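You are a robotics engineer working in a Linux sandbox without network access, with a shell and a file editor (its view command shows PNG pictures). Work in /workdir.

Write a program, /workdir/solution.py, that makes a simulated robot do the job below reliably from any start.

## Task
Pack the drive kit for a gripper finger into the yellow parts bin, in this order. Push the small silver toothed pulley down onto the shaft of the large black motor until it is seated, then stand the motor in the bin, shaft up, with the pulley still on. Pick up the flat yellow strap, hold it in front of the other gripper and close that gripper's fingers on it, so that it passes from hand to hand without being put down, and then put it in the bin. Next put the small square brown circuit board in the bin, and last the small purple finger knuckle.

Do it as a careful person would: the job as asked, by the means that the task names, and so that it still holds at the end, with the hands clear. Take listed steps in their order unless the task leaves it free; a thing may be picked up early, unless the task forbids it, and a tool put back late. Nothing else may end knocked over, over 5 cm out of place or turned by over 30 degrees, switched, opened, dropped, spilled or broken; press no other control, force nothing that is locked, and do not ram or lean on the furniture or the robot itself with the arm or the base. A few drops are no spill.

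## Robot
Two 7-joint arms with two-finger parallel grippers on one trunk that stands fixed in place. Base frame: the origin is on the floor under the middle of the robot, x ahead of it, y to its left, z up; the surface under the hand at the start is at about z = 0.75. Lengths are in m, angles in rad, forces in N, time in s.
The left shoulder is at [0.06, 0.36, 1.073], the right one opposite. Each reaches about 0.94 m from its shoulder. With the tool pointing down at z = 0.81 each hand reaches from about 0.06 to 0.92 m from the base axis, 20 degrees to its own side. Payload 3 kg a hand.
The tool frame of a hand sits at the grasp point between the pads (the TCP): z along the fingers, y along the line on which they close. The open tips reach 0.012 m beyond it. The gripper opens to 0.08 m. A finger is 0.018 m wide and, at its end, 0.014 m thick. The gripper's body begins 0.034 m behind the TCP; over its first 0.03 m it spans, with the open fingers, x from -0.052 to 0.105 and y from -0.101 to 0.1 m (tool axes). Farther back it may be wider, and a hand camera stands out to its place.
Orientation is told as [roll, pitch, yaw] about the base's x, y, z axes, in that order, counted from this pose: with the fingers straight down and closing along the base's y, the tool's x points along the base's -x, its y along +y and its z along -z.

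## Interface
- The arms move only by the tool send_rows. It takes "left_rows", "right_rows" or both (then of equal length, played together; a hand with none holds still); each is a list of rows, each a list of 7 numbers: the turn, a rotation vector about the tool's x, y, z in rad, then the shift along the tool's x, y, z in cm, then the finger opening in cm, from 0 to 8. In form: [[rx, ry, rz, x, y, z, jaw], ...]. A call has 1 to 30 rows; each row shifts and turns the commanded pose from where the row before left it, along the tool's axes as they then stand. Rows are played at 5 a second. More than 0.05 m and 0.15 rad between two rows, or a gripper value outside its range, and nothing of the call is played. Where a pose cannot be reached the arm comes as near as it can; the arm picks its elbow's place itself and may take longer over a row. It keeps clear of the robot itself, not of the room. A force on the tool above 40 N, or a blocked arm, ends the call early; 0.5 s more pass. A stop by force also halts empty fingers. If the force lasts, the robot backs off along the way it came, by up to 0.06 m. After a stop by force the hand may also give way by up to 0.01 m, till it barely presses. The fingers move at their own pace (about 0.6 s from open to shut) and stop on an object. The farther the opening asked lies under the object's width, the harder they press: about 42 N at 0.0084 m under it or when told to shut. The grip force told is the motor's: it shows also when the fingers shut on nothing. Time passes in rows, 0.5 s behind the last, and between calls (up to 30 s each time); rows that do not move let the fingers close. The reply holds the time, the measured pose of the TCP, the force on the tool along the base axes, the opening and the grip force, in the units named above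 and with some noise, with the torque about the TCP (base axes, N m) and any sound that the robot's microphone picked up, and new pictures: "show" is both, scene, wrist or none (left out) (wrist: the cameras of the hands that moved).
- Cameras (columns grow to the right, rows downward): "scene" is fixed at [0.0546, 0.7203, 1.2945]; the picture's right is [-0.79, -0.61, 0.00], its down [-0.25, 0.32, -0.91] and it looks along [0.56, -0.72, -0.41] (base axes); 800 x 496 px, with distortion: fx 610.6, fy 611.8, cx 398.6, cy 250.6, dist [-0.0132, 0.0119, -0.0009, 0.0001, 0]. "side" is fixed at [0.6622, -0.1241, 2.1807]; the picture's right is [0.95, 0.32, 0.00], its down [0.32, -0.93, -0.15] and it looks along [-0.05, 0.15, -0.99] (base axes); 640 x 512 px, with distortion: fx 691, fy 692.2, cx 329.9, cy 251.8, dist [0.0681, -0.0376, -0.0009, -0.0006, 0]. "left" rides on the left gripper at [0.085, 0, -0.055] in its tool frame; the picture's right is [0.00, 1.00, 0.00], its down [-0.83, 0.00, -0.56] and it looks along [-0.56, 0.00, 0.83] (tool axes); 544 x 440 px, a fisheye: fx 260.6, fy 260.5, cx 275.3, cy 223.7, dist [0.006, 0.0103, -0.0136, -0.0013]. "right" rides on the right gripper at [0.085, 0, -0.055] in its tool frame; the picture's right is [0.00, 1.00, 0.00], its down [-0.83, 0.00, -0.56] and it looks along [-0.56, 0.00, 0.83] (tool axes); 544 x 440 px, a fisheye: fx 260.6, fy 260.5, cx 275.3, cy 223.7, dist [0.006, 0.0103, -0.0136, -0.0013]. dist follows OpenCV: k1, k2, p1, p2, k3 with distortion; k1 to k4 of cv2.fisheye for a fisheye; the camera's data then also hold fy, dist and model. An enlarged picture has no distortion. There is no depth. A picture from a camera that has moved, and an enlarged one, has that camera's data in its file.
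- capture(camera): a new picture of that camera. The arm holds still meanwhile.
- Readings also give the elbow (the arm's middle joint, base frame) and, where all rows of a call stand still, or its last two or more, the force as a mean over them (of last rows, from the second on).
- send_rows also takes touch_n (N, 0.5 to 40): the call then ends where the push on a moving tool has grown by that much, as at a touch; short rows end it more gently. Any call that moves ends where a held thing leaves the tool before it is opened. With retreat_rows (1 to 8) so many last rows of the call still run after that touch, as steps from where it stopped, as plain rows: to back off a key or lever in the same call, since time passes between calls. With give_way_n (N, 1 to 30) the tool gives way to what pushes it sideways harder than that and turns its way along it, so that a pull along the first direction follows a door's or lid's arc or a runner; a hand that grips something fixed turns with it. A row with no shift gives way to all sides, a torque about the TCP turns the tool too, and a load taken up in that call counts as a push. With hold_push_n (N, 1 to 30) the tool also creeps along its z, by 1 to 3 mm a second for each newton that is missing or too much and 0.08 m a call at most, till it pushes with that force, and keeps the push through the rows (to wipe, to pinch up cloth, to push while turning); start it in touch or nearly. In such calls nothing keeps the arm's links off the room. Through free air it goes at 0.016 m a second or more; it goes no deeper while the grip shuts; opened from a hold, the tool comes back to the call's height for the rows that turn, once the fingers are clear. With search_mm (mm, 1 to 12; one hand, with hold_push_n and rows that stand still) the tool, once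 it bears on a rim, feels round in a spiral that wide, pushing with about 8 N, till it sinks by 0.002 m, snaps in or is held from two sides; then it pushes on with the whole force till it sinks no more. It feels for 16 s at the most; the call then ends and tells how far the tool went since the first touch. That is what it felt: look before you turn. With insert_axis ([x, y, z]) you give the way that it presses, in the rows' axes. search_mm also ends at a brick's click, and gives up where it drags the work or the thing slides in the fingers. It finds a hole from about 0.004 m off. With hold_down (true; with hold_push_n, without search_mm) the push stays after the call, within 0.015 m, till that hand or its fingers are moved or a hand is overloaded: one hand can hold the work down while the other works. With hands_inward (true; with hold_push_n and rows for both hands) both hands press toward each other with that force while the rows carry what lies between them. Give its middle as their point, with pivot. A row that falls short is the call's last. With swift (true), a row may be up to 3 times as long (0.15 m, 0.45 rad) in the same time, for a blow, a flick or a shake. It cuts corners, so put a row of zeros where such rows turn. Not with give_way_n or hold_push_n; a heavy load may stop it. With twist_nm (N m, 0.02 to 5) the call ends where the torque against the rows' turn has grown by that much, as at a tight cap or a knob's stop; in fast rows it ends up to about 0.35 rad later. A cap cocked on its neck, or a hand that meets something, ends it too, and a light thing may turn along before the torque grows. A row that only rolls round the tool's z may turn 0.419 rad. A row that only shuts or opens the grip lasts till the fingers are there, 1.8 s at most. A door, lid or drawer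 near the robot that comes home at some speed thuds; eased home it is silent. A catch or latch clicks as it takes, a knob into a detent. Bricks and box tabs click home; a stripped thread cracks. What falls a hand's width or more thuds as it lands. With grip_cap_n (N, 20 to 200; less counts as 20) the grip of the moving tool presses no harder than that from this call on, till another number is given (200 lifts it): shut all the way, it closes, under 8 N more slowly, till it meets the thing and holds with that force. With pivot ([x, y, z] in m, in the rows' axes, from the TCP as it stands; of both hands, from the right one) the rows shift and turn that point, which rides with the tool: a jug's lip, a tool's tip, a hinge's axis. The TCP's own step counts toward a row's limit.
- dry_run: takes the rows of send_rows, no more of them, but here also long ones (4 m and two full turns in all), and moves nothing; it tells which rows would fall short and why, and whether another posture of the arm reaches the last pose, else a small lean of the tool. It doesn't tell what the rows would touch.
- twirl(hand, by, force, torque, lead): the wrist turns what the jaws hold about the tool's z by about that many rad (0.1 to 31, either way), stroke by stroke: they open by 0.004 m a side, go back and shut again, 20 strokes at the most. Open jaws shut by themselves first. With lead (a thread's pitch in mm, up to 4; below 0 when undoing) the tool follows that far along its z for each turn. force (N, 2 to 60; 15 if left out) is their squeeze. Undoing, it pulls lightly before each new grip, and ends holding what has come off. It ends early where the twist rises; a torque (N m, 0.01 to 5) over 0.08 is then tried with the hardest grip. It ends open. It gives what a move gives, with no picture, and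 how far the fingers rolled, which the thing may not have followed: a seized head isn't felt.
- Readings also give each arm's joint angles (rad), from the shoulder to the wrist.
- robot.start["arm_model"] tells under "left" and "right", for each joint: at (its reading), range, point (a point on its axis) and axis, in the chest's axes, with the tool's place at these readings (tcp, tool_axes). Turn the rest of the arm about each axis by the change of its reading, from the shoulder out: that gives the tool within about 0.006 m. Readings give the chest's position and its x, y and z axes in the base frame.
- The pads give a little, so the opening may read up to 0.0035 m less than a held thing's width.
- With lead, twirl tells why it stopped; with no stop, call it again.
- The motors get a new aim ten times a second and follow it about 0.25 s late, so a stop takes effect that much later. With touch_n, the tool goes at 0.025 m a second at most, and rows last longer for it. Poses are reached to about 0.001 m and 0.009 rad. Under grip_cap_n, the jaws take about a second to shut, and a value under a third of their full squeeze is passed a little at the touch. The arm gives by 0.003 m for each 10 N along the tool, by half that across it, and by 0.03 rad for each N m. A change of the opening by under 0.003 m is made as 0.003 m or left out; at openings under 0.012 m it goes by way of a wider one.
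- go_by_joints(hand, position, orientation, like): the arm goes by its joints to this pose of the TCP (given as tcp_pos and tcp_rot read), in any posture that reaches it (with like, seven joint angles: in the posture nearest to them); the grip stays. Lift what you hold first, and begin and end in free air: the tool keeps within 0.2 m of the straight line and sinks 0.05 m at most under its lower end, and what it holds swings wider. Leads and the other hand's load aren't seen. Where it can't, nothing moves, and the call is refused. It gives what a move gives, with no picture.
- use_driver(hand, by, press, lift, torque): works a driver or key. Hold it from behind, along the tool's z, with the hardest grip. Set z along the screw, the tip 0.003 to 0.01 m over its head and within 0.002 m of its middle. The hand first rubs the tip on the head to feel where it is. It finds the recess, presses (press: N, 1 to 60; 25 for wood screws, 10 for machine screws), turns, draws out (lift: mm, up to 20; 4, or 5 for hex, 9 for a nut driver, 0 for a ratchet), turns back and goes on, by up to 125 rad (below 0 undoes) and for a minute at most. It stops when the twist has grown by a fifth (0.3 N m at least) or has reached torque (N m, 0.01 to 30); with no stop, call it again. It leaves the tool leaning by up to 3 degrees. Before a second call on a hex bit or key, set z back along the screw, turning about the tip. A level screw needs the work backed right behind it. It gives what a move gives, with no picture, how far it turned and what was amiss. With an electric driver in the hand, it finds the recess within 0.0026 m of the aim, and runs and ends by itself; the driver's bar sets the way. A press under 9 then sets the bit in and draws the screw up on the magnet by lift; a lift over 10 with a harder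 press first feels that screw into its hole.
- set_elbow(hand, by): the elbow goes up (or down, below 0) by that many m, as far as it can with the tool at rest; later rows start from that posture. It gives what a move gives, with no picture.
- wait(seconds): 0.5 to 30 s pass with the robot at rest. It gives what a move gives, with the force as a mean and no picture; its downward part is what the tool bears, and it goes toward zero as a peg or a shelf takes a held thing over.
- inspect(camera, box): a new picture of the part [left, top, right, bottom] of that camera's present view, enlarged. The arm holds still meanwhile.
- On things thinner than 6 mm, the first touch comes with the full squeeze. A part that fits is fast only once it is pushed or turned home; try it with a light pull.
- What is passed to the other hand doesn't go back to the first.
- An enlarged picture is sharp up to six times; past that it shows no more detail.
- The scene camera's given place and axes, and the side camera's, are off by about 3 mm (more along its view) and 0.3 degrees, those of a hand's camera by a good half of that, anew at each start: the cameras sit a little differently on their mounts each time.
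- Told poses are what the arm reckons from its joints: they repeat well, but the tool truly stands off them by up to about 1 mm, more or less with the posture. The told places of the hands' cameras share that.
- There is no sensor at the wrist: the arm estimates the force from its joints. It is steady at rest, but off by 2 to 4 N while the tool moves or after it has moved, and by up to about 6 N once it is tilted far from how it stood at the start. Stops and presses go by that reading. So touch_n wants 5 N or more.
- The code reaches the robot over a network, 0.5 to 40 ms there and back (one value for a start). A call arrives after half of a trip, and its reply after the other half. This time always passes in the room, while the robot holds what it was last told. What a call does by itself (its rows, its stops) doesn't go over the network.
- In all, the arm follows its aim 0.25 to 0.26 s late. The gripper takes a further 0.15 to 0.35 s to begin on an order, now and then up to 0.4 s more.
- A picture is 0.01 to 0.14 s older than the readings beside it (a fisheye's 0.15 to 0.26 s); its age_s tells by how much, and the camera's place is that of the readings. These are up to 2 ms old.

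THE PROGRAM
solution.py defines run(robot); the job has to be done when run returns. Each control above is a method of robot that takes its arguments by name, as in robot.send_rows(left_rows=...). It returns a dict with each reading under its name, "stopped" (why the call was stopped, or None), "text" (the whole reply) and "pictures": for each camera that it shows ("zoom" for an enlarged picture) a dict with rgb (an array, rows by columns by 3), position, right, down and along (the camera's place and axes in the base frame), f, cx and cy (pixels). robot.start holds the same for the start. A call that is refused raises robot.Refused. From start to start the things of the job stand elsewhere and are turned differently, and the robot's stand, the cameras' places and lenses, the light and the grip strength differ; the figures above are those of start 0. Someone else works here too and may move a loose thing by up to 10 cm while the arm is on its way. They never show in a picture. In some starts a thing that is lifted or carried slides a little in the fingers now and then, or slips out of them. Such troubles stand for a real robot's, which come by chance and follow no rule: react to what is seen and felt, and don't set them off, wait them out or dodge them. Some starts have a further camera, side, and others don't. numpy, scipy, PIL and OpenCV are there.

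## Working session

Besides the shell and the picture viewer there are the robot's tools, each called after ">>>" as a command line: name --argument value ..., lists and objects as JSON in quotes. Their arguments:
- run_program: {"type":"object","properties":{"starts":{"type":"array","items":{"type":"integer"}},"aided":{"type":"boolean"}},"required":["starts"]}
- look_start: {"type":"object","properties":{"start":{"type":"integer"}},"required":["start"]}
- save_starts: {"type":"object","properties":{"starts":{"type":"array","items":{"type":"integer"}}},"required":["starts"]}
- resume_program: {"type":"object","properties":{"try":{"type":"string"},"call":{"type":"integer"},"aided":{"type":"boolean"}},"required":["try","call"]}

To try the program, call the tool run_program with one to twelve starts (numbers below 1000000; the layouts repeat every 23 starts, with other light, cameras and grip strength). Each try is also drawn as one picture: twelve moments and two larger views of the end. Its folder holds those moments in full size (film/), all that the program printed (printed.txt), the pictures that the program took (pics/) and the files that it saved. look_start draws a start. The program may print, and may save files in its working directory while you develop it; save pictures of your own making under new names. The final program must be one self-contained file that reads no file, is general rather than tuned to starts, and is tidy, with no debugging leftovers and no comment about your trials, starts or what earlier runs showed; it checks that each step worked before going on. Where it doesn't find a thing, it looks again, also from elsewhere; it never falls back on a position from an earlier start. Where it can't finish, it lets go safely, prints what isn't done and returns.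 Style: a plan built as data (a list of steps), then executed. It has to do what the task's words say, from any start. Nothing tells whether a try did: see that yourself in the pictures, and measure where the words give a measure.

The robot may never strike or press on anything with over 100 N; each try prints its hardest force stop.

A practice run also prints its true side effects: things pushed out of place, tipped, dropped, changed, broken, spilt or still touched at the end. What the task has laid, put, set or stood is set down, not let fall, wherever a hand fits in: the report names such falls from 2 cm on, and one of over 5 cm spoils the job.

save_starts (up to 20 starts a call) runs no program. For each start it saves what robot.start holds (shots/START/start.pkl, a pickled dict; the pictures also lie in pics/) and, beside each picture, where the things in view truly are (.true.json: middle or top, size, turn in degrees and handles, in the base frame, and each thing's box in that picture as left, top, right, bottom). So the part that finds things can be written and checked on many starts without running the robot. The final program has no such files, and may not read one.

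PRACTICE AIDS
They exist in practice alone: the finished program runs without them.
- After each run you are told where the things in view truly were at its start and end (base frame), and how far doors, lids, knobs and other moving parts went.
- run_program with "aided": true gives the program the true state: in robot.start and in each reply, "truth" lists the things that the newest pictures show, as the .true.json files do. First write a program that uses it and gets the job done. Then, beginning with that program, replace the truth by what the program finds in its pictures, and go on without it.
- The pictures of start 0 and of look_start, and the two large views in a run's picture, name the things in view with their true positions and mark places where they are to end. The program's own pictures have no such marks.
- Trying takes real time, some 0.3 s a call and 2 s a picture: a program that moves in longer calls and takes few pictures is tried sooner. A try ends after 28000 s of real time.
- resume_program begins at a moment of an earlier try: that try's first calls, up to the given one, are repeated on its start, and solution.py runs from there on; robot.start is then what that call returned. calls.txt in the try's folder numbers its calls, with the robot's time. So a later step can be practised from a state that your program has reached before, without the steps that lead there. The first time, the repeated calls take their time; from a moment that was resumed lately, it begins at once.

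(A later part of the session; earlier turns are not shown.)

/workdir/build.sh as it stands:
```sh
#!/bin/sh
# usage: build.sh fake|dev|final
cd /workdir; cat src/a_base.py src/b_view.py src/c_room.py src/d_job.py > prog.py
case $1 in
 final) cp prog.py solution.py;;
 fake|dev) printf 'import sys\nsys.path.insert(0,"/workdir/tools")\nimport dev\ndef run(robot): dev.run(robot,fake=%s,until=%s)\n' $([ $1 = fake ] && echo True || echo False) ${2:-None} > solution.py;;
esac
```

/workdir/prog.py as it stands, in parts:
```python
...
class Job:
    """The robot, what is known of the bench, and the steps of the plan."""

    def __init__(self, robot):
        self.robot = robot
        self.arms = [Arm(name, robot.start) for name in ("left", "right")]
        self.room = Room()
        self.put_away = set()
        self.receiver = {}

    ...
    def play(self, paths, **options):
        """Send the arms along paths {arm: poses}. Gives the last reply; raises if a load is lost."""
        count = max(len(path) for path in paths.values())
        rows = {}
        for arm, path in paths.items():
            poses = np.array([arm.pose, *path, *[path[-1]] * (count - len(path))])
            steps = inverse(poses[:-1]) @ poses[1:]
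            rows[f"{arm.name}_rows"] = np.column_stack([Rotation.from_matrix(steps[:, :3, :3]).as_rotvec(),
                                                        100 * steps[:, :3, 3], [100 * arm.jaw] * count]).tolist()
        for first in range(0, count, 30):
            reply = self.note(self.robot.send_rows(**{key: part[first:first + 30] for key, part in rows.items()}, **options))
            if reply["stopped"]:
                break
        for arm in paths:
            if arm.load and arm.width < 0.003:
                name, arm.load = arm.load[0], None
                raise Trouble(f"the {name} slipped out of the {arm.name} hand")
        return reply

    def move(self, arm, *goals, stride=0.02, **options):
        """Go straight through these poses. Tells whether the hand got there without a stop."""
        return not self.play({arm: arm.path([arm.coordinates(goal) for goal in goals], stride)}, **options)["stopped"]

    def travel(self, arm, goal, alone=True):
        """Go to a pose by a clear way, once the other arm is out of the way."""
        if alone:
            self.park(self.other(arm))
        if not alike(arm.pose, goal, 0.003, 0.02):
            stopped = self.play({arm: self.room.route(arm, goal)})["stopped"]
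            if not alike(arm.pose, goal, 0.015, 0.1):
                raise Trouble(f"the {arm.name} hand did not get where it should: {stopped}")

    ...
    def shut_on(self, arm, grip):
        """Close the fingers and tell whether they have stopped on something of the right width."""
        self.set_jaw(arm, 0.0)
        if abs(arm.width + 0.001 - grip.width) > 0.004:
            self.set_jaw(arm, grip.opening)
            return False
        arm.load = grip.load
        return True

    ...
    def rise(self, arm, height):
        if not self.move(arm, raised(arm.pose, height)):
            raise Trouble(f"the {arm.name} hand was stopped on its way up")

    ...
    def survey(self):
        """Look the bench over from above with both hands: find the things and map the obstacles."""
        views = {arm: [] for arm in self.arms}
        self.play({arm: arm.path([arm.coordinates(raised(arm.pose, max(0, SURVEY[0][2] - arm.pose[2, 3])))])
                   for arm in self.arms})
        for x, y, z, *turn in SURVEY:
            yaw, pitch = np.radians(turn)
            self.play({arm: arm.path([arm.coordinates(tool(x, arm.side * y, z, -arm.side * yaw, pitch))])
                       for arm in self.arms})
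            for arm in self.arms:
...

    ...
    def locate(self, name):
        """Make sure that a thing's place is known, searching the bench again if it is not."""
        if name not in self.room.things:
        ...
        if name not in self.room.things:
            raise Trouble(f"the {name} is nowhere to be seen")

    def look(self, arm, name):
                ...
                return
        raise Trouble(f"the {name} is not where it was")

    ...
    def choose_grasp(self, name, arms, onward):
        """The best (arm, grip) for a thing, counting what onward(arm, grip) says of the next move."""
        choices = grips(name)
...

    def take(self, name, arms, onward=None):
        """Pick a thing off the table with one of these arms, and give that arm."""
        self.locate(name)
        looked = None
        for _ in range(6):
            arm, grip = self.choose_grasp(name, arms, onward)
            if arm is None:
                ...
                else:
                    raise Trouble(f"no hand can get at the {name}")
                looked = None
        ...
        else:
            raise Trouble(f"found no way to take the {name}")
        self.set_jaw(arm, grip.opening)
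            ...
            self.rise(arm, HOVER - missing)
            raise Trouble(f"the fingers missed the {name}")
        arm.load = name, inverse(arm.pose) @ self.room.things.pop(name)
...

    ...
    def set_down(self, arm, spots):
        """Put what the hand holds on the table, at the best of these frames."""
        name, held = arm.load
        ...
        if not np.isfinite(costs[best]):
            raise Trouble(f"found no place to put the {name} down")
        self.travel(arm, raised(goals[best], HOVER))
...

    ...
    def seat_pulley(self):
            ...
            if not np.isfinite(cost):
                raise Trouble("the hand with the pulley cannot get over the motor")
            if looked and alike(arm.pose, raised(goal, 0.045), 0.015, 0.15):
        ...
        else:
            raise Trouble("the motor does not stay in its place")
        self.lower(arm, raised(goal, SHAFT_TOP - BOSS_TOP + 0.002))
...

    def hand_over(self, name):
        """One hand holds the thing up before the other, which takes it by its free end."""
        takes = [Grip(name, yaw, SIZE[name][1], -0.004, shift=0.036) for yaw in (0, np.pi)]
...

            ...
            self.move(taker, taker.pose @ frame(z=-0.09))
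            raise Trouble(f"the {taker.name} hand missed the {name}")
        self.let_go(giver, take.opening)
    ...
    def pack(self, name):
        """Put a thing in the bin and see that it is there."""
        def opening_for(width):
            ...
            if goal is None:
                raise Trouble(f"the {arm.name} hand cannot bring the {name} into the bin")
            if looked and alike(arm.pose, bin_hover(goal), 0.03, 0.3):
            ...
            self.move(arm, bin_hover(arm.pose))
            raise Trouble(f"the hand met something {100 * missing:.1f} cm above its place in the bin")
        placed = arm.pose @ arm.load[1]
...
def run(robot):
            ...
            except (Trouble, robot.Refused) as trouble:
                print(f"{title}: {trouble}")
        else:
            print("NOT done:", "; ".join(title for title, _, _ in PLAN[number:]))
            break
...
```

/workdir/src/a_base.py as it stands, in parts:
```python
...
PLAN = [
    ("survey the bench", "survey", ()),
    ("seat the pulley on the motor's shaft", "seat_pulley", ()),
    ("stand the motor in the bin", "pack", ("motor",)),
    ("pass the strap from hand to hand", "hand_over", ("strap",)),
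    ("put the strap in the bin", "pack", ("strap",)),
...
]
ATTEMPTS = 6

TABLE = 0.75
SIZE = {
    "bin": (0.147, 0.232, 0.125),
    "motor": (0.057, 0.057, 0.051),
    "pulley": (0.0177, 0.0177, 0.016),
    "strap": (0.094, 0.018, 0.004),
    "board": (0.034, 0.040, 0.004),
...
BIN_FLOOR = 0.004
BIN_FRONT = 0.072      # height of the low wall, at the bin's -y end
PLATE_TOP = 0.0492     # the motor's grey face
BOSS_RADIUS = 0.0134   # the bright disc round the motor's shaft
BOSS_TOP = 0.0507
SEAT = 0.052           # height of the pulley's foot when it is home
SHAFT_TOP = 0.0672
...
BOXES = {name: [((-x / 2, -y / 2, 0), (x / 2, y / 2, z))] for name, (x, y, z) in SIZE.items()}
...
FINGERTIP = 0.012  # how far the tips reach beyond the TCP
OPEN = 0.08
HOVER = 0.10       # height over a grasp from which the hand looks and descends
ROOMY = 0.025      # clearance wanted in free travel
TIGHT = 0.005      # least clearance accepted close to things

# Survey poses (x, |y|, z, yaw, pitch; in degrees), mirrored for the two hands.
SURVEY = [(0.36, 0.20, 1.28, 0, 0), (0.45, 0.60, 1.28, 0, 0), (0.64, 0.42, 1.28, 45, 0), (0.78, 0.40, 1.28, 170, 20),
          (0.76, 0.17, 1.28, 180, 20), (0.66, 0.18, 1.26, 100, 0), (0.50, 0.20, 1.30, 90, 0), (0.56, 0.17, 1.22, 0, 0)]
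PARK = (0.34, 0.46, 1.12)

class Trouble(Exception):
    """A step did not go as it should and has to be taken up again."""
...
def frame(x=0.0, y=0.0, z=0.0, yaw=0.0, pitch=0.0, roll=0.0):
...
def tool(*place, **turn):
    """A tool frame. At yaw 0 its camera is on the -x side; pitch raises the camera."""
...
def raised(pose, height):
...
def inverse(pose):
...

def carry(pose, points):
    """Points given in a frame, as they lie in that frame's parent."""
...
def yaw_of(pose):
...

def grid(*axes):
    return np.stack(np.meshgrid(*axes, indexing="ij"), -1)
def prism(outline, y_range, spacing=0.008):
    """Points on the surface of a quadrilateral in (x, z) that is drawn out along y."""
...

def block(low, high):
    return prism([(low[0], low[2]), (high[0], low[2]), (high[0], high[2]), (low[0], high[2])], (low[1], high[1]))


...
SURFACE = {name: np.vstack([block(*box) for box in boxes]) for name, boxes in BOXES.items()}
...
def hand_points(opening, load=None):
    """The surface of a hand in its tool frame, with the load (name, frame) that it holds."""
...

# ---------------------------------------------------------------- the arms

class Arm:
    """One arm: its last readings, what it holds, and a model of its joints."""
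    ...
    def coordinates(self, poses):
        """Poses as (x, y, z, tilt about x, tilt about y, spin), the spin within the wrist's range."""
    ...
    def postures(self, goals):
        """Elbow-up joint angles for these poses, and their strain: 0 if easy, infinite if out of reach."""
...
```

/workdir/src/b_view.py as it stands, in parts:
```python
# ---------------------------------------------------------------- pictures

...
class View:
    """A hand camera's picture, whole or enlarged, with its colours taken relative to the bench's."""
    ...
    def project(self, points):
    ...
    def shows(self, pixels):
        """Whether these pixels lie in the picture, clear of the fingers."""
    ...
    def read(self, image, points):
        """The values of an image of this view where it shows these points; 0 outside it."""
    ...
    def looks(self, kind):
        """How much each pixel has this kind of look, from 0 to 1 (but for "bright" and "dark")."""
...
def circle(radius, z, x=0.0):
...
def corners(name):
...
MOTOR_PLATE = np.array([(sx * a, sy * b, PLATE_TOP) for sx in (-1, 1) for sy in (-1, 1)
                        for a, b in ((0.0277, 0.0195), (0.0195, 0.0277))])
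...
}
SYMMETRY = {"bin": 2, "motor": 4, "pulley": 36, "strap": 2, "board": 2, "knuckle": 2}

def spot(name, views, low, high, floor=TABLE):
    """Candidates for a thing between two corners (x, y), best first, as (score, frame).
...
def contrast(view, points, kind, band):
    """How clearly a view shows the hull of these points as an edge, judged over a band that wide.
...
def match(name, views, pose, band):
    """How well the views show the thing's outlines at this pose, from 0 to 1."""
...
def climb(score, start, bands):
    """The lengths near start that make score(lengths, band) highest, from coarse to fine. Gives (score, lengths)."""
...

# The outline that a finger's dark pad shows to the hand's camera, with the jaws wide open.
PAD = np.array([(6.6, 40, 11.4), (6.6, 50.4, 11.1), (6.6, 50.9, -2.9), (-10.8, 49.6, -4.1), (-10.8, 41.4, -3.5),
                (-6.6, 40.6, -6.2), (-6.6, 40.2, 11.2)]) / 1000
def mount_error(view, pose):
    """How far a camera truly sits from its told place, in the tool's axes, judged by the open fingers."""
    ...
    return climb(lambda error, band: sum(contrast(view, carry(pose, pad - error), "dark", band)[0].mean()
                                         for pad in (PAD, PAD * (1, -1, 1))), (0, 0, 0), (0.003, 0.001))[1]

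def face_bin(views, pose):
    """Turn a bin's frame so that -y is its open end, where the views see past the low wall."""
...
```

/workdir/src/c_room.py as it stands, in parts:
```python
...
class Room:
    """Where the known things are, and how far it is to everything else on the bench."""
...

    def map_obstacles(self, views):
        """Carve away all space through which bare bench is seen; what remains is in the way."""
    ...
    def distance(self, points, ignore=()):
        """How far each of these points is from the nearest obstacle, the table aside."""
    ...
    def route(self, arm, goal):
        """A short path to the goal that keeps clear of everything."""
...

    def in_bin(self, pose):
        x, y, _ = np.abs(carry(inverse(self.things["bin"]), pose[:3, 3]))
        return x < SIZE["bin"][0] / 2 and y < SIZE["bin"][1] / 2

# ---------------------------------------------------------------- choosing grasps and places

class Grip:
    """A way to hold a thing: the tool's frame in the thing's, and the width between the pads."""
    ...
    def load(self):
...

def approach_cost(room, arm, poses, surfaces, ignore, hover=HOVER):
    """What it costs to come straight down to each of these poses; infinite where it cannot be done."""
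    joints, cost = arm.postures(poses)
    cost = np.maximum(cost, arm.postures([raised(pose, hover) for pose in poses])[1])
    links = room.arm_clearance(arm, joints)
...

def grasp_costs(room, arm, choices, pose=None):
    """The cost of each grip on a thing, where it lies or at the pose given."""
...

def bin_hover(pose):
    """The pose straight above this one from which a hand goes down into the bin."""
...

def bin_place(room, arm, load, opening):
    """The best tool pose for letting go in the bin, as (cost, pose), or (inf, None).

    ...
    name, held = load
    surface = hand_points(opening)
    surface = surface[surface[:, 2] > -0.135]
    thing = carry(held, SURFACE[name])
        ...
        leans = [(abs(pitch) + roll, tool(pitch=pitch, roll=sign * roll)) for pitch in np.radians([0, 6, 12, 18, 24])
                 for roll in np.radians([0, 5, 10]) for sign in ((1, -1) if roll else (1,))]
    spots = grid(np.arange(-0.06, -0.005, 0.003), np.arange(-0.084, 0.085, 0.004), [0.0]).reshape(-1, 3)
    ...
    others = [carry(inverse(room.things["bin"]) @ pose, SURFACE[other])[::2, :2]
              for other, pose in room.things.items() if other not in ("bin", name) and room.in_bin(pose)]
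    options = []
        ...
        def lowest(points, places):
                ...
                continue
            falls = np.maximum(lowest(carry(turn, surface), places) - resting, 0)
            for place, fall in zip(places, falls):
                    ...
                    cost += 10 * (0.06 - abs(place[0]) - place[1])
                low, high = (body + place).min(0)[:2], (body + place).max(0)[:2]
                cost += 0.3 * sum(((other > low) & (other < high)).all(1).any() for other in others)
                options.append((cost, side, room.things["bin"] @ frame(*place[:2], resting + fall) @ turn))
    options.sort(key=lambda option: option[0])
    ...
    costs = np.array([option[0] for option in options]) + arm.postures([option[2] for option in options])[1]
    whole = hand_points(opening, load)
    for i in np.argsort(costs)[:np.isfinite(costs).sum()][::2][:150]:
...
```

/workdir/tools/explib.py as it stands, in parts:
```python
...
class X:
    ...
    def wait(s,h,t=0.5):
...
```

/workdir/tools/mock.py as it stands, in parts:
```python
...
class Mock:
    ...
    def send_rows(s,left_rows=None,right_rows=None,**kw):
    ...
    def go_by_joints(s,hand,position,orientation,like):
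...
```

```bash
cd /workdir && grep -n "def climb" -A12 src/b_view.py | head -20 && grep -n "PLATE_TOP\|SEAT\|SHAFT_TOP\|BOSS_" src/*.py && cat solution.py
```

```text
173:def climb(score, start, bands):
174-    """The lengths near start that make score(lengths, band) highest, from coarse to fine. Gives (score, lengths)."""
175-    best = np.array(start, float)
176-    for band in bands:
177-        result = optimize.minimize(lambda lengths: -score(lengths, band), best, method="Nelder-Mead",
178-                                   options={"initial_simplex": best + band * np.eye(len(best) + 1, len(best), -1),
179-                                            "xatol": band / 20, "fatol": 1e-3})
180-        best = result.x
181-    return -result.fun, best
182-
183-
184-def refine(name, views, placed, bands):
185-    """Adjust the three numbers of placed(a, b, angle) till the outlines fit. Gives (match, frame)."""
src/a_base.py:40:PLATE_TOP = 0.0492     # the motor's grey face
src/a_base.py:41:BOSS_RADIUS = 0.0134   # the bright disc round the motor's shaft
src/a_base.py:42:BOSS_TOP = 0.0507
src/a_base.py:43:SEAT = 0.052           # height of the pulley's foot when it is home
src/a_base.py:44:SHAFT_TOP = 0.0672
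src/a_base.py:48:BOXES["motor"].append(((-0.009, -0.009, 0), (0.009, 0.009, SHAFT_TOP)))
src/b_view.py:97:MOTOR_PLATE = np.array([(sx * a, sy * b, PLATE_TOP) for sx in (-1, 1) for sy in (-1, 1)
src/b_view.py:103:    "motor": [(MOTOR_PLATE, "grey"), (circle(BOSS_RADIUS, BOSS_TOP), "bright")],
src/d_job.py:261:        seat = self.room.things["motor"] @ frame(z=BOSS_TOP)
src/d_job.py:284:        self.lower(arm, raised(goal, SHAFT_TOP - BOSS_TOP + 0.002))
import sys
sys.path.insert(0,"/workdir/tools")
from g3 import run
```

```bash
cd /workdir && python - <<'EOF'
s=open('src/a_base.py').read()
s=s.replace('ATTEMPTS = 6','ATTEMPTS = 8')
s=s.replace('''HOVER = 0.10       # height over a grasp from which the hand looks and descends
''','''HOVER = 0.10       # height over a grasp from which the hand looks and descends
LOW = 0.04         # height at which a thing is shifted about on the bench
FIRM = 0.0055      # least depth between the pads for carrying a thing high
''')
s=s.replace('''def block(low, high):
    return prism([(low[0], low[2]), (high[0], low[2]), (high[0], high[2]), (low[0], high[2])], (low[1], high[1]))
''','''def block(low, high, **options):
    outline = [(low[0], low[2]), (high[0], low[2]), (high[0], high[2]), (low[0], high[2])]
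    return prism(outline, (low[1], high[1]), **options)
''')
s=s.replace('''def carry(pose, points):''','''def about(point, motion):
    """A motion that turns about this point instead of the origin."""
    return frame(*point) @ motion @ inverse(frame(*point))


def alike(pose, other, distance, angle):
    return np.linalg.norm((pose - other)[:3, 3]) < distance and turn_between(pose, other) < angle


def turn_between(pose, other):
    return Rotation.from_matrix(pose[:3, :3].T @ other[:3, :3]).magnitude()


def carry(pose, points):''')
s=s.replace('''def grid(*axes):''','''def standing(pose, floor=TABLE):
    """The level frame on the floor under a pose."""
    return frame(*pose[:2, 3], floor, yaw=yaw_of(pose))


def grid(*axes):''')
s=s.replace('''

# ---------------------------------------------------------------- the arms''','''

def grip_depth(load):
    """How far a load reaches in between the pads."""
    name, held = load
    points = carry(held, block(*BOXES[name][0], spacing=0.001))
    return FINGERTIP - points[abs(points[:, 0]) < 0.009, 2].min(initial=FINGERTIP)


# ---------------------------------------------------------------- the arms''')
open('src/a_base.py','w').write(s)

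s=open('src/b_view.py').read()
a=s.index('MOTOR_PLATE = '); b=s.index('SYMMETRY = ')
s=s[:a]+'''MOTOR_PLATE = np.array([(sx * a, sy * b, PLATE_TOP) for sx in (-1, 1) for sy in (-1, 1)
                        for a, b in ((0.0277, 0.0195), (0.0195, 0.0277))])
PULLEY_TOP, PULLEY_BORE = circle(0.0087, 0.016), circle(0.004, 0.016)
STRAP = np.vstack([circle(0.004, z, x) + (0, y, 0) for x in (-0.043, 0.043) for y in (-0.005, 0.005) for z in (0, 0.004)])
KNUCKLE = np.vstack([circle(0.007, z, x) for x in (-0.009, 0.009) for z in (0, 0.012)])

# The outlines by which a thing is measured on the bench: points whose hull shows in a picture, and the look inside it.
OUTLINES = {
    "bin": [(corners("bin"), "yellow")],
    "motor": [(MOTOR_PLATE, "grey"), (circle(BOSS_RADIUS, BOSS_TOP), "bright")],
    "pulley": [(PULLEY_TOP, "silver"), (PULLEY_BORE, "dark")],
    "strap": [(STRAP, "yellow")],
    "board": [(corners("board"), "brown")],
    "knuckle": [(KNUCKLE, "purple")],
}
# The edges by which it is measured between the fingers, whatever lies behind it.
EDGES = {
    "pulley": [PULLEY_TOP, PULLEY_BORE, np.vstack([PULLEY_TOP, circle(0.0087, 0)])],
    "strap": [STRAP, STRAP, *[circle(0.0023, 0.004, x) for x in (-0.039, -0.0234, 0.0234, 0.039)]],
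    "board": [np.maximum(corners("board"), (-1, -1, 0.0022))],
    "knuckle": [KNUCKLE, *[circle(0.0036, 0.012, x) for x in (-0.009, 0.009)]],
}
'''+s[b:]
a=s.index('def climb('); b=s.index('# The outline that a finger')
s=s[:a]+'''def climb(score, starts, bands):
    """The lengths that make score(lengths, band) highest, as (score, lengths).

    They are sought from the best few starts, and from the coarse bands to the fine.
    """
    results = []
    for best in sorted(np.array(starts, float), key=lambda start: score(start, bands[0]))[-3:]:
        for band in bands:
            result = optimize.minimize(lambda lengths: -score(lengths, band), best, method="Nelder-Mead",
                                       options={"initial_simplex": best + band * np.eye(len(best) + 1, len(best), -1),
                                                "xatol": band / 20, "fatol": 1e-3})
            best = result.x
        results.append((-result.fun, best))
    return max(results, key=lambda result: result[0])


def nudged(name, pose, lengths):
    """A standing thing's frame, shifted by two lengths and turned till its end has gone the third."""
    return pose @ frame(*lengths[:2], yaw=2 * lengths[2] / max(SIZE[name][:2]))


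def refine(name, views, guess, bands):
    """Shift and turn a standing thing till its outlines fit. Gives (match, frame)."""
    fit, best = climb(lambda lengths, band: match(name, views, nudged(name, guess, lengths), band), [(0, 0, 0)], bands)
    return fit, nudged(name, guess, best)


def refine_held(view, pose, load):
    """A load's frame in the tool's, as the hand's own camera shows it. Gives (match, frame)."""
    name, held = load
    lever = max(0.02, SIZE[name][0] / 2)

    def slid(lengths):
        return about((0, 0, 0.008), frame(*lengths[:3], *lengths[3:] / lever)) @ held

    def score(lengths, band):
        edges = [contrast(view, carry(pose @ slid(lengths), points), None, band)[0].mean() for points in EDGES[name]]
        return np.mean(edges) - 2000 * np.square(lengths[[0, 1, 3]]).sum()

    swings = int(0.17 * lever / 0.0015)
    starts = grid((-0.002, 0, 0.002), [0], np.arange(-2, 5) * 0.0015, [0], np.arange(-swings, swings + 1) * 0.0015)
    fit, best = climb(score, starts.reshape(-1, 5), (0.0016, 0.0008, 0.0004))
    return fit, slid(best)


'''+s[b:]
s=s.replace("for pad in (PAD, PAD * (1, -1, 1))), (0, 0, 0), (0.003, 0.001))[1]","for pad in (PAD, PAD * (1, -1, 1))), [(0, 0, 0)], (0.003, 0.001))[1]")
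s=s.rstrip('\n')+'''


def bin_stays(view, pose):
    """Whether the yellow in a view still has the outline that the bin would have at this pose."""
    ground = carry(pose, grid(*[np.arange(-0.36, 0.36, 0.005)] * 2, [0.0])).reshape(-1, 3)
    ground = ground[view.shows(view.project(ground))]
    yellow, bench = [view.read(view.looks(kind), ground) for kind in ("yellow", "bench")]
    solids = np.array([*BOXES["bin"], ((-0.074, -0.117, 0), (0.074, 0.117, BIN_FRONT))])

    def misfit(lengths):
        local = inverse(nudged("bin", pose, lengths))
        eye = carry(local, view.position)
        spans = np.sort((solids - eye)[..., None] / (carry(local, ground) - eye).T, 1)
        hidden = (spans[:, 0].max(1) < spans[:, 1].min(1)).any(0)
        return np.where(hidden, bench, yellow).sum() / max(yellow.sum(), 1)

    if misfit((0, 0, 0)) < 0.085:
        return True
    fit, best = climb(lambda lengths, _: -misfit(lengths), [(0, 0, 0)], (0.015,))
    return fit > -0.25 and np.linalg.norm(best) < 0.01


def shows_pulley_on(view, motor):
    """Whether a close view shows the pulley's top round the end of the motor's shaft."""
    def score(shift, band):
        return contrast(view, carry(motor @ frame(*shift, SEAT), PULLEY_TOP), None, band)[0].mean()

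    fit, shift = climb(score, [(0, 0)], (0.001, 0.0005))
    return fit > 0.42 and np.linalg.norm(shift) < 0.0025


def shows_strap_at(view, pose):
    """Whether a close view shows the strap, which is darker than the bin's floor, at about this pose."""
    def score(lengths, band):
        return np.tanh(6 * contrast(view, carry(nudged("strap", pose, lengths), STRAP), "dark", band)[0]).mean()

    starts = grid(np.linspace(-0.015, 0.015, 5), np.linspace(-0.021, 0.021, 15), np.linspace(-0.012, 0.012, 7))
    return climb(score, starts.reshape(-1, 3), (0.003, 0.0015))[0] > 0.6


def shows_colour_in(view, pose, name):
    """Whether a good share of a thing's colour shows on the floor of the bin at this pose."""
    cell = 0.002
    floor = carry(pose, grid(np.arange(-0.068, 0.069, cell), np.arange(-0.108, 0.109, cell), [2 * BIN_FLOOR]))
    area = (view.read(view.looks(OUTLINES[name][0][1]), floor) * view.shows(view.project(floor))).sum() * cell ** 2
    return area > 0.25 * SIZE[name][0] * SIZE[name][1]


'''
open('src/b_view.py','w').write(s)

s=open('src/c_room.py').read()
a=s.index('class Grip:'); b=s.index('def approach_cost(')
s=s[:a]+'''ROCK = np.radians(27)
ROCKING = about((-0.009, 0, FINGERTIP), frame(pitch=ROCK))  # the hand leans over a corner of its fingertips


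class Grip:
    """A way to hold a thing: the tool's frame in the thing's, and the width between the pads.

    The height is that of the fingertips over the thing's foot. With a shift, the thing juts out away
    from the camera. A flat thing gives the pads little to hold; a rocked grip turns it deeper in.
    """

    def __init__(self, name, yaw, width, height, shift=0.0, pitch=0.0, cost=0.0, rocked=False):
        self.name, self.width, self.rocked = name, width, rocked
        self.style = (width, height, shift, pitch, rocked)
        self.opening = min(OPEN, width + 0.018)
        self.cost = cost + (1 if name == "motor" else 6) * abs(pitch)
        self.pose = frame(yaw=yaw) @ tool(-shift, 0, height + FINGERTIP * np.cos(pitch) + 0.009 * abs(np.sin(pitch)), pitch=pitch)
        self.last_pose = self.pose @ ROCKING if rocked else self.pose
        turned = rocked * (ROCK - 0.009 * np.sin(ROCK) / (shift + SIZE[name][0] / 2))
        self.load = name, about((0, 0, FINGERTIP - 0.002), frame(pitch=-turned)) @ inverse(self.pose)
        self.firm = rocked or SIZE[name][2] - height > FIRM


def grips(name):
    """The ways to take a thing off the table."""
    length, width, _ = SIZE[name]
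    halves, quarters = (0, np.pi), np.arange(4) * np.pi / 2
    pitches = np.radians([0, 12, -12, 24])
    if name == "pulley":
        return [Grip(name, yaw, width, height, pitch=pitch, cost=cost) for yaw in np.arange(24) * np.pi / 12
                for pitch in pitches[:3] for height, cost in ((0.004, 0), (0.007, 0.5))]
    if name == "motor":
        return [Grip(name, yaw, width, 0.035, shift, pitch, cost) for yaw in quarters
                for pitch in np.radians([0, 8, 16, -15]) for shift, cost in ((0, 0), (0.01, 0.5))]
    if name == "knuckle":
        return [Grip(name, yaw, width, 0.0015, pitch=pitch) for yaw in halves for pitch in pitches]
    if name == "strap":
        sides = [(yaw, width) for yaw in halves]
        rocked, plain = ((0, 0), (0.018, 0.1), (0.034, 0.3)), (0, 0.018, -0.018, 0.034, -0.034)
    else:
        sides = list(zip(quarters, (width, length) * 2))
        rocked, plain = ((0.011, 0), (0.006, 0.5)), (0, 0.007)
    return ([Grip(name, *side, 0, shift, cost=cost, rocked=True) for side in sides for shift, cost in rocked]
            + [Grip(name, *side, 0, shift, pitch, 1.5 + 10 * abs(shift)) for side in sides for shift in plain for pitch in pitches])


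'''+s[b:]
a=s.index('def grasp_costs('); b=s.index('def bin_hover(')
s=s[:a]+'''def grasp_costs(room, arm, choices):
    """The cost of each of these grips on a thing where it lies."""
    name = choices[0].name
    poses = [room.things[name] @ pose for grip in choices for pose in (grip.pose, grip.last_pose)]
    surfaces = [hand_points(opening) for grip in choices for opening in (grip.opening, grip.width)]
    return approach_cost(room, arm, poses, surfaces, (name,)).reshape(-1, 2).max(1) + [grip.cost for grip in choices]


def free_spots(room, name):
    """The roomiest frames on the table between the arms for putting a thing down, best first."""
    spots = [frame(x, y, TABLE, yaw=yaw) for x in (0.50, 0.56, 0.62) for y in np.arange(-0.15, 0.16, 0.05)
             for yaw in (0, np.pi / 2)]
    space = room.distance(np.array([spot[:3, 3] + (0, 0, 0.01) for spot in spots]), (name,))
    return [spots[i] for i in np.argsort([0.1 * abs(spot[1, 3]) for spot in spots] - np.minimum(space, 0.14))[:12]]


def shaft_place(room, arm, load):
    """The best tool pose with the pulley seated on the shaft, as (cost, pose)."""
    seat = carry(room.things["motor"], (0, 0, SEAT))
    goals = [frame(*seat, yaw=yaw) @ inverse(load[1]) for yaw in np.arange(24) * np.pi / 12]
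    costs = approach_cost(room, arm, goals, [hand_points(0.034)] * len(goals), ("motor", "pulley"), 0.06)
    costs += [0.3 * turn_between(arm.pose, goal) for goal in goals]
    return costs.min(), goals[costs.argmin()]


def bin_lookout(room, arm):
    """The best pose from which a hand's camera sees all of the bin's floor, as (cost, pose)."""
    stands = [tool(x, y, z, pitch=pitch) for y in (0, -0.04, 0.04)
              for x, z, pitch in ((0.055, 0.19, 0.3), (0.075, 0.20, 0.0), (0.04, 0.20, 0.0))]
    poses = [room.things["bin"] @ frame(yaw=yaw) @ stand for yaw in (0, np.pi) for stand in stands]
    costs = approach_cost(room, arm, poses, [arm.surface()] * len(poses), (), 0.0)
    costs += [turn_between(arm.pose, pose) + 10 * np.linalg.norm((arm.pose - pose)[:3, 3]).round(1) + 0.1 * (i % len(stands))
              for i, pose in enumerate(poses)]
    return costs.min(), poses[costs.argmin()]


'''+s[b:]
s=s.replace('''    cost = np.maximum(cost, arm.postures([raised(pose, hover)''','''    cost = np.maximum(cost, arm.postures([raised(pose, hover)''')
s=s.replace('''for roll in np.radians([0, 5, 10]) for sign''','''for roll in np.radians([0, 5, 10, 15]) for sign''')
old=s[s.index('            falls = np.maximum('):s.index('                low, high = (body + place)')]
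new='''            gaps = np.maximum(lowest(carry(turn, surface), places) - resting, 0)
            for place, gap in zip(places, gaps):
                fall = gap + body[:, 2].mean() - body[:, 2].min() - SIZE[name][2] / 2
                if name == "motor":
                    cost = penalty + 10 * (0.06 - abs(place[0]) - place[1]) if gap < 0.0005 else np.inf
                else:
                    cost = penalty + 0.5 * lean + 30 * fall + 200 * max(0, fall - 0.017) if fall < 0.04 else np.inf
                if cost == np.inf:
                    continue
'''
s=s.replace(old,new).replace('resting + fall) @ turn','resting + gap) @ turn')
open('src/c_room.py','w').write(s)
EOF
cat > src/d_job.py <<'EOF'
# ---------------------------------------------------------------- the job

class Job:
    """The robot, what is known of the bench, and the steps of the plan."""

    def __init__(self, robot):
        self.robot = robot
        self.arms = [Arm(name, robot.start) for name in ("left", "right")]
        self.room = Room()
        self.surveys = 0
        self.put_away = set()
        self.receiver = {}
        self.snapped = False

    def other(self, arm):
        return self.arms[arm is self.arms[0]]

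    def holder(self, name):
        return next((arm for arm in self.arms if arm.load and arm.load[0] == name), None)

    # ------------------------------------------------------------ moving

    def note(self, reply):
        for arm in self.arms:
            arm.note(reply)
        self.snapped |= "snap" in str(reply.get("heard"))
        return reply

    def play(self, paths, **options):
        """Send the arms along paths {arm: poses}. Gives why they were stopped, if so; raises if a load is lost."""
        count = max(len(path) for path in paths.values())
        rows = {}
        for arm, path in paths.items():
            poses = np.array([arm.pose, *path, *[path[-1]] * (count - len(path))])
            steps = inverse(poses[:-1]) @ poses[1:]
            rows[f"{arm.name}_rows"] = np.column_stack([Rotation.from_matrix(steps[:, :3, :3]).as_rotvec(),
                                                        100 * steps[:, :3, 3], [100 * arm.jaw] * count]).tolist()
        for first in range(0, count, 30):
            part = {key: whole[first:first + 30] for key, whole in rows.items()}
            stopped = self.note(self.robot.send_rows(**part, **options))["stopped"]
            if stopped:
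                break
        if stopped and "left the tool" in stopped:
            self.note(self.robot.wait(seconds=1))
        for arm in self.arms:
            if arm.load and arm.width < 0.003:
                (name, held), arm.load = arm.load, None
                self.room.things[name] = standing(arm.pose @ held)
                raise Trouble(f"the {name} slipped out of the {arm.name} hand")
        return stopped

    def move(self, arm, *goals, stride=0.02, **options):
        """Go straight through these poses. Tells whether the hand got there without a stop."""
        return not self.play({arm: arm.path([arm.coordinates(goal) for goal in goals], stride)}, **options)

    def travel(self, arm, goal, alone=True):
        """Go to a pose by a clear way, once the other arm is out of the way."""
        if alone:
            self.park(self.other(arm))
        if not alike(arm.pose, goal, 0.003, 0.02):
            stopped = self.play({arm: self.room.route(arm, goal)})
            if not alike(arm.pose, goal, 0.015, 0.1):
                raise Trouble(f"the {arm.name} hand did not get where it should: {stopped}")

    def park(self, arm):
        goal = tool(PARK[0], arm.side * PARK[1], PARK[2])
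        if not alike(arm.pose, goal, 0.03, 0.2):
            self.travel(arm, goal, alone=False)
            easy = arm.postures([goal])[0][0]
            if abs(arm.joints - easy).max() > 0.5:
                self.note(self.robot.go_by_joints(hand=arm.name, position=goal[:3, 3].tolist(),
                                                  orientation=[0, 0, 0], like=easy.tolist()))

    def park_both(self):
        for arm in self.arms:
            self.park(arm)

    def lower(self, arm, goal, creep=0.012):
        """Come straight down to a pose, slowly at the end, ready to stop at a touch. Gives the height still missing."""
        self.move(arm, raised(goal, max(arm.pose[2, 3] - goal[2, 3], creep)))
        if self.move(arm, raised(goal, creep), stride=0.005, touch_n=10):
            self.move(arm, goal, stride=0.002, touch_n=7)
        return arm.pose[2, 3] - goal[2, 3]

    def rise(self, arm, height):
        if not self.move(arm, raised(arm.pose, height)):
            raise Trouble(f"the {arm.name} hand was stopped on its way up")

    def set_jaw(self, arm, opening, **options):
        arm.jaw = opening
        self.play({arm: [arm.pose]}, **options)

    def let_go(self, arm, opening):
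        arm.load = None
        self.set_jaw(arm, opening)

    def shut_on(self, arm, grip):
        """Close the fingers and tell whether they have stopped on something of the right width."""
        self.set_jaw(arm, 0.0, grip_cap_n=20 if grip.rocked else 200)
        if abs(arm.width + 0.001 - grip.width) > 0.004:
            self.set_jaw(arm, grip.opening)
            return False
        arm.load = grip.load
        return True

    def rock(self, arm):
        """Lean the hand and press lightly, so that the table turns a flat thing deeper into the fingers."""
        leaning = arm.pose @ ROCKING
        if self.move(arm, raised(arm.pose, 0.003), raised(leaning, 0.003)):
            self.move(arm, raised(leaning, -0.005), stride=0.002, touch_n=15)
        self.set_jaw(arm, 0.0, grip_cap_n=200)

    # ------------------------------------------------------------ looking

    def view(self, arm):
        self.note(self.robot.wait(seconds=0.5))
        return View(self.robot.capture(camera=arm.name)["pictures"][arm.name], arm.tint, arm.pose[:3, :3] @ arm.mount)

    def enlarge(self, arm, whole, name, pose):
        """An enlarged picture of where the whole picture shows a thing at this pose."""
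        pixels = whole.project(carry(pose, SURFACE[name]))
        middle = (pixels.min(0) + pixels.max(0)) / 2
        half = min(max(0.6 * np.ptp(pixels, axis=0).max() + 14, 45), whole.size.min() / 2 - 1)
        middle = np.clip(middle, half, whole.size - half)
        reply = self.robot.inspect(camera=arm.name, box=[int(edge) for edge in (*middle - half, *middle + half)])
        return View(reply["pictures"]["zoom"], whole.tint, arm.pose[:3, :3] @ arm.mount)

    def survey(self):
        """Look the bench over from above with both hands: find the things and map the obstacles."""
        if self.surveys:
            self.park_both()
        views = {arm: [] for arm in self.arms}
        self.play({arm: arm.path([arm.coordinates(raised(arm.pose, max(0, SURVEY[0][2] - arm.pose[2, 3])))])
                   for arm in self.arms})
        for x, y, z, *turn in np.add(SURVEY, self.surveys % 2 * np.array(ELSEWHERE)):
            yaw, pitch = np.radians(turn)
            self.play({arm: arm.path([arm.coordinates(tool(x, arm.side * y, z, -arm.side * yaw, pitch))])
                       for arm in self.arms})
            for arm in self.arms:
                views[arm].append((self.view(arm), arm.pose))
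        if not self.surveys:
            for arm in self.arms:
                arm.tint = np.median([view.tint for view, _ in views[arm]], 0)
                arm.mount = np.median([mount_error(view, pose) for view, pose in views[arm]], 0)
                for view, pose in views[arm]:
                    view.position += pose[:3, :3] @ arm.mount
        self.surveys += 1
        views = [view for arm in self.arms for view, _ in views[arm]]
        for name in SIZE:
            if not self.holder(name) and name not in self.put_away:
                self.room.place(name, find(name, views))
        self.room.map_obstacles(views)

    def locate(self, name):
        """Make sure that a thing's place is known, searching the bench again if it is not."""
        if name not in self.room.things:
            self.survey()
        if name not in self.room.things:
            raise Trouble(f"the {name} is nowhere to be seen")

    def look(self, arm, name):
        """Measure a thing anew from close by, as it may have been moved. Gives the close view of it."""
        whole = self.view(arm)
        expected = self.room.things.pop(name)
        candidates = spot(name, [whole], expected[:2, 3] - 0.15, expected[:2, 3] + 0.15, expected[2, 3])
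        candidates.sort(key=lambda candidate: -candidate[0] - 0.3 * alike(candidate[1], expected, 0.01, np.inf))
        for _, guess in candidates[:3]:
            _, guess = refine(name, [whole], guess, (0.003,))
            close = self.enlarge(arm, whole, name, guess)
            fit, pose = refine(name, [close], guess, (0.002, 0.0007))
            if fit > 0.4:
                self.room.things[name] = pose
                return close
        raise Trouble(f"the {name} is not where it was")

    def look_at_load(self, arm):
        """Measure how the hand holds its load, which may have slid in the fingers."""
        name, held = arm.load
        fit, held = refine_held(self.enlarge(arm, self.view(arm), name, arm.pose @ held), arm.pose, arm.load)
        if fit > 0.55:
            arm.load = name, held

    def confirm(self, name, seen):
        """Count a thing as put away. If it was not seen in its place, first seek it on the bench."""
        self.put_away.discard(name)
        if not seen:
            self.survey()
            if name not in self.room.things:
                print(f"the {name} has left the bench, but could not be seen in its place")
            elif not self.room.in_bin(name):
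                raise Trouble(f"the {name} is still on the bench")
        self.put_away.add(name)

    # ------------------------------------------------------------ taking and putting

    def choose_grasp(self, name, arms, onward):
        """The best (arm, grip) for a thing, counting what onward(arm, grip) says of the next move."""
        choices = [grip for grip in grips(name) if grip.firm or not onward]
        options = []
        for arm in arms:
            hovers = [raised(self.room.things[name] @ grip.pose, HOVER) for grip in choices]
            away = [0.0 if alike(arm.pose, hover, 0.012, 0.15) else 0.4 for hover in hovers]
            options += [(cost, arm, grip) for cost, grip in zip(grasp_costs(self.room, arm, choices) + away, choices)]
        best, known = (np.inf, None, None), {arm: {} for arm in arms}
        for cost, arm, grip in sorted(options, key=lambda option: option[0]):
            if cost + 0.3 >= best[0]:
                break
            if grip.style not in known[arm] and len(known[arm]) < 4:
                known[arm][grip.style] = onward(arm, grip) if onward else 0.0
            total = cost + known[arm].get(grip.style, np.inf)
            if total < best[0]:
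                best = total, arm, grip
        return best[1:]

    def reach_for(self, name, arms, onward):
        """Bring a hand over a thing that it has just measured. Gives (arm, grip)."""
        self.locate(name)
        looked = None
        for _ in range(6):
            arm, grip = self.choose_grasp(name, arms, onward)
            if arm is None:
                self.make_reachable(name, arms, onward)
                looked = None
                continue
            hover = raised(self.room.things[name] @ grip.pose, HOVER)
            if looked is arm and alike(arm.pose, hover, 0.025, 0.3):
                return arm, grip
            self.travel(arm, hover)
            self.look(arm, name)
            looked = arm
        raise Trouble(f"found no way to take the {name}")

    def make_reachable(self, name, arms, onward):
        """No hand can both take a thing and go on with it: shift it, or the motor beside it, to a free spot."""
        if not (onward and self.choose_grasp(name, arms, None)[0]):
            beside = "motor" in self.room.things and alike(self.room.things["motor"], self.room.things[name], 0.2, np.inf)
            if name != "pulley" or not beside:
                self.room.place(name, None)
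                raise Trouble(f"no hand can get at the {name}")
            name = "motor"
        spots = [spot for spot in free_spots(self.room, name) if not alike(spot, self.room.things[name], 0.04, np.inf)]
        self.set_down(self.take(name, arms), spots)

    def take(self, name, arms, onward=None, regrips=2):
        """Pick a thing off the table with one of these arms, and give that arm.

        onward(arm, grip) tells the cost of the next move. Without it the thing is only to be shifted:
        it stays low, and any grip will do.
        """
        arm, grip = self.reach_for(name, arms, onward)
        place = self.room.things[name]
        self.set_jaw(arm, grip.opening)
        missing = self.lower(arm, place @ grip.pose)
        if missing > 0.003 or not self.shut_on(arm, grip):
            self.rise(arm, HOVER - missing)
            raise Trouble(f"the fingers missed the {name}")
        del self.room.things[name]
        if grip.rocked:
            self.rock(arm)
        self.rise(arm, LOW)
        if name in EDGES:
            self.look_at_load(arm)
        if onward and regrips and grip_depth(arm.load) < FIRM:
            self.set_down(arm, [place])
            return self.take(name, arms, onward, regrips - 1)
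        return arm

    def set_down(self, arm, spots):
        """Put what the hand holds on the table, at the best of these frames."""
        name, held = arm.load
        opening = min(OPEN, arm.width + 0.016)
        spots = [spot @ frame(yaw=yaw) for spot in spots for yaw in (0, np.pi)]
        goals = [spot @ inverse(held) for spot in spots]
        costs = approach_cost(self.room, arm, goals, [hand_points(opening, arm.load)] * len(goals), ())
        costs += [0.1 * turn_between(arm.pose, goal) + 0.1 * (i // 2) for i, goal in enumerate(goals)]
        best = costs.argmin()
        if not np.isfinite(costs[best]):
            raise Trouble(f"found no place to put the {name} down")
        self.travel(arm, raised(goals[best], LOW))
        self.lower(arm, raised(goals[best], -0.001))
        self.let_go(arm, opening)
        self.room.things[name] = spots[best]
        self.rise(arm, HOVER)

    def empty_hands(self):
        for arm in self.arms:
            if arm.load:
                self.set_down(arm, free_spots(self.room, arm.load[0]))

    # ------------------------------------------------------------ the pulley

    def line_up(self, arm):
        """Hold the pulley over the shaft and measure both. Gives the tool pose with the pulley seated."""
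        looked = False
        for _ in range(5):
            cost, goal = shaft_place(self.room, arm, arm.load)
            if not np.isfinite(cost):
                raise Trouble("the hand with the pulley cannot get over the motor")
            if looked and alike(arm.pose, raised(goal, 0.045), 0.015, 0.15):
                return goal
            self.travel(arm, raised(goal, 0.045))
            self.look(arm, "motor")
            self.look_at_load(arm)
            looked = True
        raise Trouble("the motor does not stay in its place")

    def push_home(self, arm, goal, search):
        """Bring the pulley down the shaft, feeling for it if need be, and push. Tells whether it snapped home."""
        def push(**options):
            self.play({arm: [arm.pose] * 10}, hold_push_n=30, insert_axis=(-arm.pose[2, :3]).tolist(), **options)

        def on_shaft():
            return arm.pose[2, 3] - goal[2, 3] < (SHAFT_TOP - SEAT) / 2

        self.snapped = False
        self.lower(arm, goal, creep=0.02)
        if not on_shaft():
            push(search_mm=search)
        if on_shaft() and not self.snapped:
            push()
        if on_shaft() and not self.snapped:
            self.move(arm, raised(arm.pose, -0.014), stride=0.001)
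        self.move(arm, raised(arm.pose, GIVE * max(0, arm.force[2] - 4)))
        return self.snapped

    def seat_pulley(self):
        """Push the pulley down the motor's shaft until it snaps home, and see that it stays there."""
        self.locate("motor")
        if "pulley" not in self.put_away:
            arm = self.holder("pulley") or self.take("pulley", self.arms, lambda arm, grip: shaft_place(self.room, arm, grip.load)[0])
            for search in (2, 3):
                if self.push_home(arm, self.line_up(arm), search):
                    break
                self.rise(arm, 0.035)
            else:
                raise Trouble("the pulley did not snap onto the shaft")
            self.let_go(arm, 0.034)
            self.put_away.add("pulley")
            self.rise(arm, 0.06)
            self.confirm("pulley", shows_pulley_on(self.look(arm, "motor"), self.room.things["motor"]))

    # ------------------------------------------------------------ from hand to hand

    def hand_over(self, name):
        """One hand holds the thing up before the other, which takes it by its free end."""
        if name in self.receiver:
            return
        self.locate("bin")
        takes = [Grip(name, yaw, SIZE[name][1], -0.007, shift=0.036) for yaw in (0, np.pi)]
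        onward = {self.other(arm): bin_place(self.room, arm, takes[0].load, takes[0].width)[0] for arm in self.arms}
        giver = self.holder(name) or self.take(name, self.arms, lambda arm, grip: onward[arm])
        taker = self.other(giver)
        underside = frame(z=SIZE[name][2], roll=np.pi)
        fingers = inverse(giver.load[1])[:3, 3]
        options = []
        for take, spin in itertools.product(takes, np.arange(8) * np.pi / 4):
            held_at = frame(*MEETING, pitch=spin, roll=-giver.side * np.pi / 2)
            poses = {giver: held_at @ inverse(giver.load[1]), taker: held_at @ underside @ take.pose}
            if abs((underside @ take.pose)[0, 3] - fingers[0]) > 0.028:
                strain = sum(arm.postures([pose])[1][0] for arm, pose in poses.items())
                turns = [abs(arm.coordinates(pose)[5] - arm.coordinates(arm.pose)[5]) for arm, pose in poses.items()]
                options.append((strain + 0.1 * turns[0] + 0.3 * turns[1], take, poses[giver]))
        _, take, offer = min(options, key=lambda option: option[0])
        self.travel(giver, offer)

        def accept(short_by=0.0):
            return giver.pose @ giver.load[1] @ underside @ take.pose @ frame(z=-short_by)

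        self.set_jaw(taker, take.opening)
        self.travel(taker, accept(0.09), alone=False)
        self.look_at_load(giver)
        arrived = self.move(taker, accept(0.04)) and self.move(taker, accept(), stride=0.005, touch_n=10)
        if not (arrived and self.shut_on(taker, take)):
            self.move(taker, taker.pose @ frame(z=-0.09))
            raise Trouble(f"the {taker.name} hand missed the {name}")
        self.let_go(giver, take.opening)
        self.move(giver, giver.pose @ frame(z=-0.08))
        self.receiver[name] = taker
        self.park(giver)
        self.park(taker)

    # ------------------------------------------------------------ the bin

    def put_in_bin(self, name):
        arms = [self.receiver[name]] if name in self.receiver else self.arms
        arm = self.holder(name) or self.take(name, arms, lambda arm, grip: bin_place(self.room, arm, grip.load, grip.width)[0])
        _, goal = bin_place(self.room, arm, arm.load, arm.width)
        if goal is None:
            raise Trouble(f"the {arm.name} hand cannot bring the {name} into the bin")
        self.travel(arm, bin_hover(goal))
        if not bin_stays(self.view(arm), self.room.things["bin"]):
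            self.survey()
            raise Trouble("the bin was not where it had been")
        press = 0.003 if name == "motor" else 0.0
        missing = self.lower(arm, raised(goal, -press)) - press
        if missing > 0.012:
            self.move(arm, bin_hover(arm.pose))
            raise Trouble(f"the hand met something {100 * missing:.1f} cm above its place in the bin")
        self.room.things[name] = standing(arm.pose @ arm.load[1], TABLE + BIN_FLOOR)
        self.let_go(arm, release_opening(arm.width))
        self.move(arm, bin_hover(arm.pose))

    def seen_in_bin(self, name):
        """Look into the bin and tell whether a thing is there; the motor has to stand, with its pulley on."""
        (_, lookout), arm = min(((bin_lookout(self.room, arm), arm) for arm in self.arms), key=lambda option: option[0][0])
        self.travel(arm, lookout)
        whole = self.view(arm)
        if name not in ("motor", "strap"):
            return shows_colour_in(whole, self.room.things["bin"], name)
        expected = standing(self.room.things[name], TABLE + BIN_FLOOR)
        close = self.enlarge(arm, whole, name, expected)
        if name == "strap":
            return shows_strap_at(close, expected)
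        fit, pose = refine(name, [close], expected, (0.004, 0.002, 0.0007))
        if fit > 0.4:
            self.room.things[name] = pose
        return fit > 0.4 and shows_pulley_on(close, pose)

    def pack(self, name):
        """Put a thing in the bin and see that it is there."""
        self.locate("bin")
        if not self.room.in_bin(name):
            self.put_in_bin(name)
        self.confirm(name, self.seen_in_bin(name))


def attempt(job, title, action, *arguments):
    """Do something, and tell whether it went without trouble."""
    try:
        action(*arguments)
    except (Trouble, job.robot.Refused) as trouble:
        print(f"{title}: {trouble}")
        return False
    return True


def run(robot):
    job = Job(robot)
    for number, (title, step, arguments) in enumerate(PLAN):
        for tries in range(1, ATTEMPTS + 1):
            if attempt(job, title, getattr(job, step), *arguments):
                print("done:", title)
                break
            if tries % 2 == 0:
                attempt(job, "put down what is held", job.empty_hands)
        else:
            print("NOT done:", "; ".join(title for title, _, _ in PLAN[number:]))
            break
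    attempt(job, "take the hands away", job.park_both)
EOF
python - <<'EOF'
s=open('/workdir/src/a_base.py').read()
s=s.replace('''PARK = (0.34, 0.46, 1.12)''','''ELSEWHERE = (-0.03, 0.05, 0, -20, 0)  # added to them in every second survey
PARK = (0.34, 0.46, 1.12)
MEETING = (0.48, 0, 1.02)             # where a thing passes from hand to hand''')
s=s.replace('''OPEN = 0.08
''','''OPEN = 0.08
GIVE = 0.0003      # how far the arm gives to each newton along the tool
''')
open('/workdir/src/a_base.py','w').write(s)
s=open('/workdir/src/b_view.py').read()
s=s.replace('''def bin_stays(''','''def find(name, views):
    """The frame of a thing on the bench as the survey's views show it, or None."""
    found = []
    for score, guess in spot(name, views, (0.3, -0.6), (0.95, 0.62)):
        fit, pose = refine(name, views, guess, (0.008, 0.003) if name == "bin" else (0.003,))
        found.append((score + fit, face_bin(views, pose) if name == "bin" else pose))
    score, pose = max(found, key=lambda candidate: candidate[0], default=(0, None))
    return pose if score > 0.5 else None


def bin_stays(''')
open('/workdir/src/b_view.py','w').write(s)
s=open('/workdir/src/c_room.py').read()
s=s.replace('''    def map_obstacles(self, views):''','''    def place(self, name, pose):
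        """Note where a thing is, or with None that this is not known. What is in the bin goes with it."""
        if name == "bin" and name in self.things:
            if pose is not None:
                for packed in [other for other in self.things if other != name and self.in_bin(other)]:
                    self.things[packed] = pose @ inverse(self.things[name]) @ self.things[packed]
                self.things[name] = pose
        elif pose is None:
            self.things.pop(name, None)
        else:
            self.things[name] = pose

    def in_bin(self, name):
        if name not in self.things:
            return False
        x, y, _ = np.abs(carry(inverse(self.things["bin"]), self.things[name][:3, 3]))
        return x < SIZE["bin"][0] / 2 and y < SIZE["bin"][1] / 2

    def map_obstacles(self, views):''')
a=s.index('\n    def in_bin(self, pose):'); b=s.index('\n\n# ---------------------------------------------------------------- choosing')
s=s[:a]+s[b:]
s=s.replace('and room.in_bin(pose)]','and room.in_bin(other)]')
s=s.replace('''def bin_place(room, arm, load, opening):
    """The best tool pose for letting go in the bin, as (cost, pose), or (inf, None).''','''def release_opening(width):
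    return min(OPEN, width + 0.012)


def bin_place(room, arm, load, width):
    """The best tool pose for letting go of a load that wide in the bin, as (cost, pose), or (inf, None).''')
s=s.replace('''    surface = hand_points(opening)
    surface = surface[''','''    surface = hand_points(release_opening(width))
    surface = surface[''').replace("whole = hand_points(opening, load)","whole = hand_points(release_opening(width), load)")
open('/workdir/src/c_room.py','w').write(s)
EOF
./build.sh final; python -c "import solution"; python -m pyflakes solution.py 2>/dev/null; wc -l solution.py
```

```text
1362 solution.py
```

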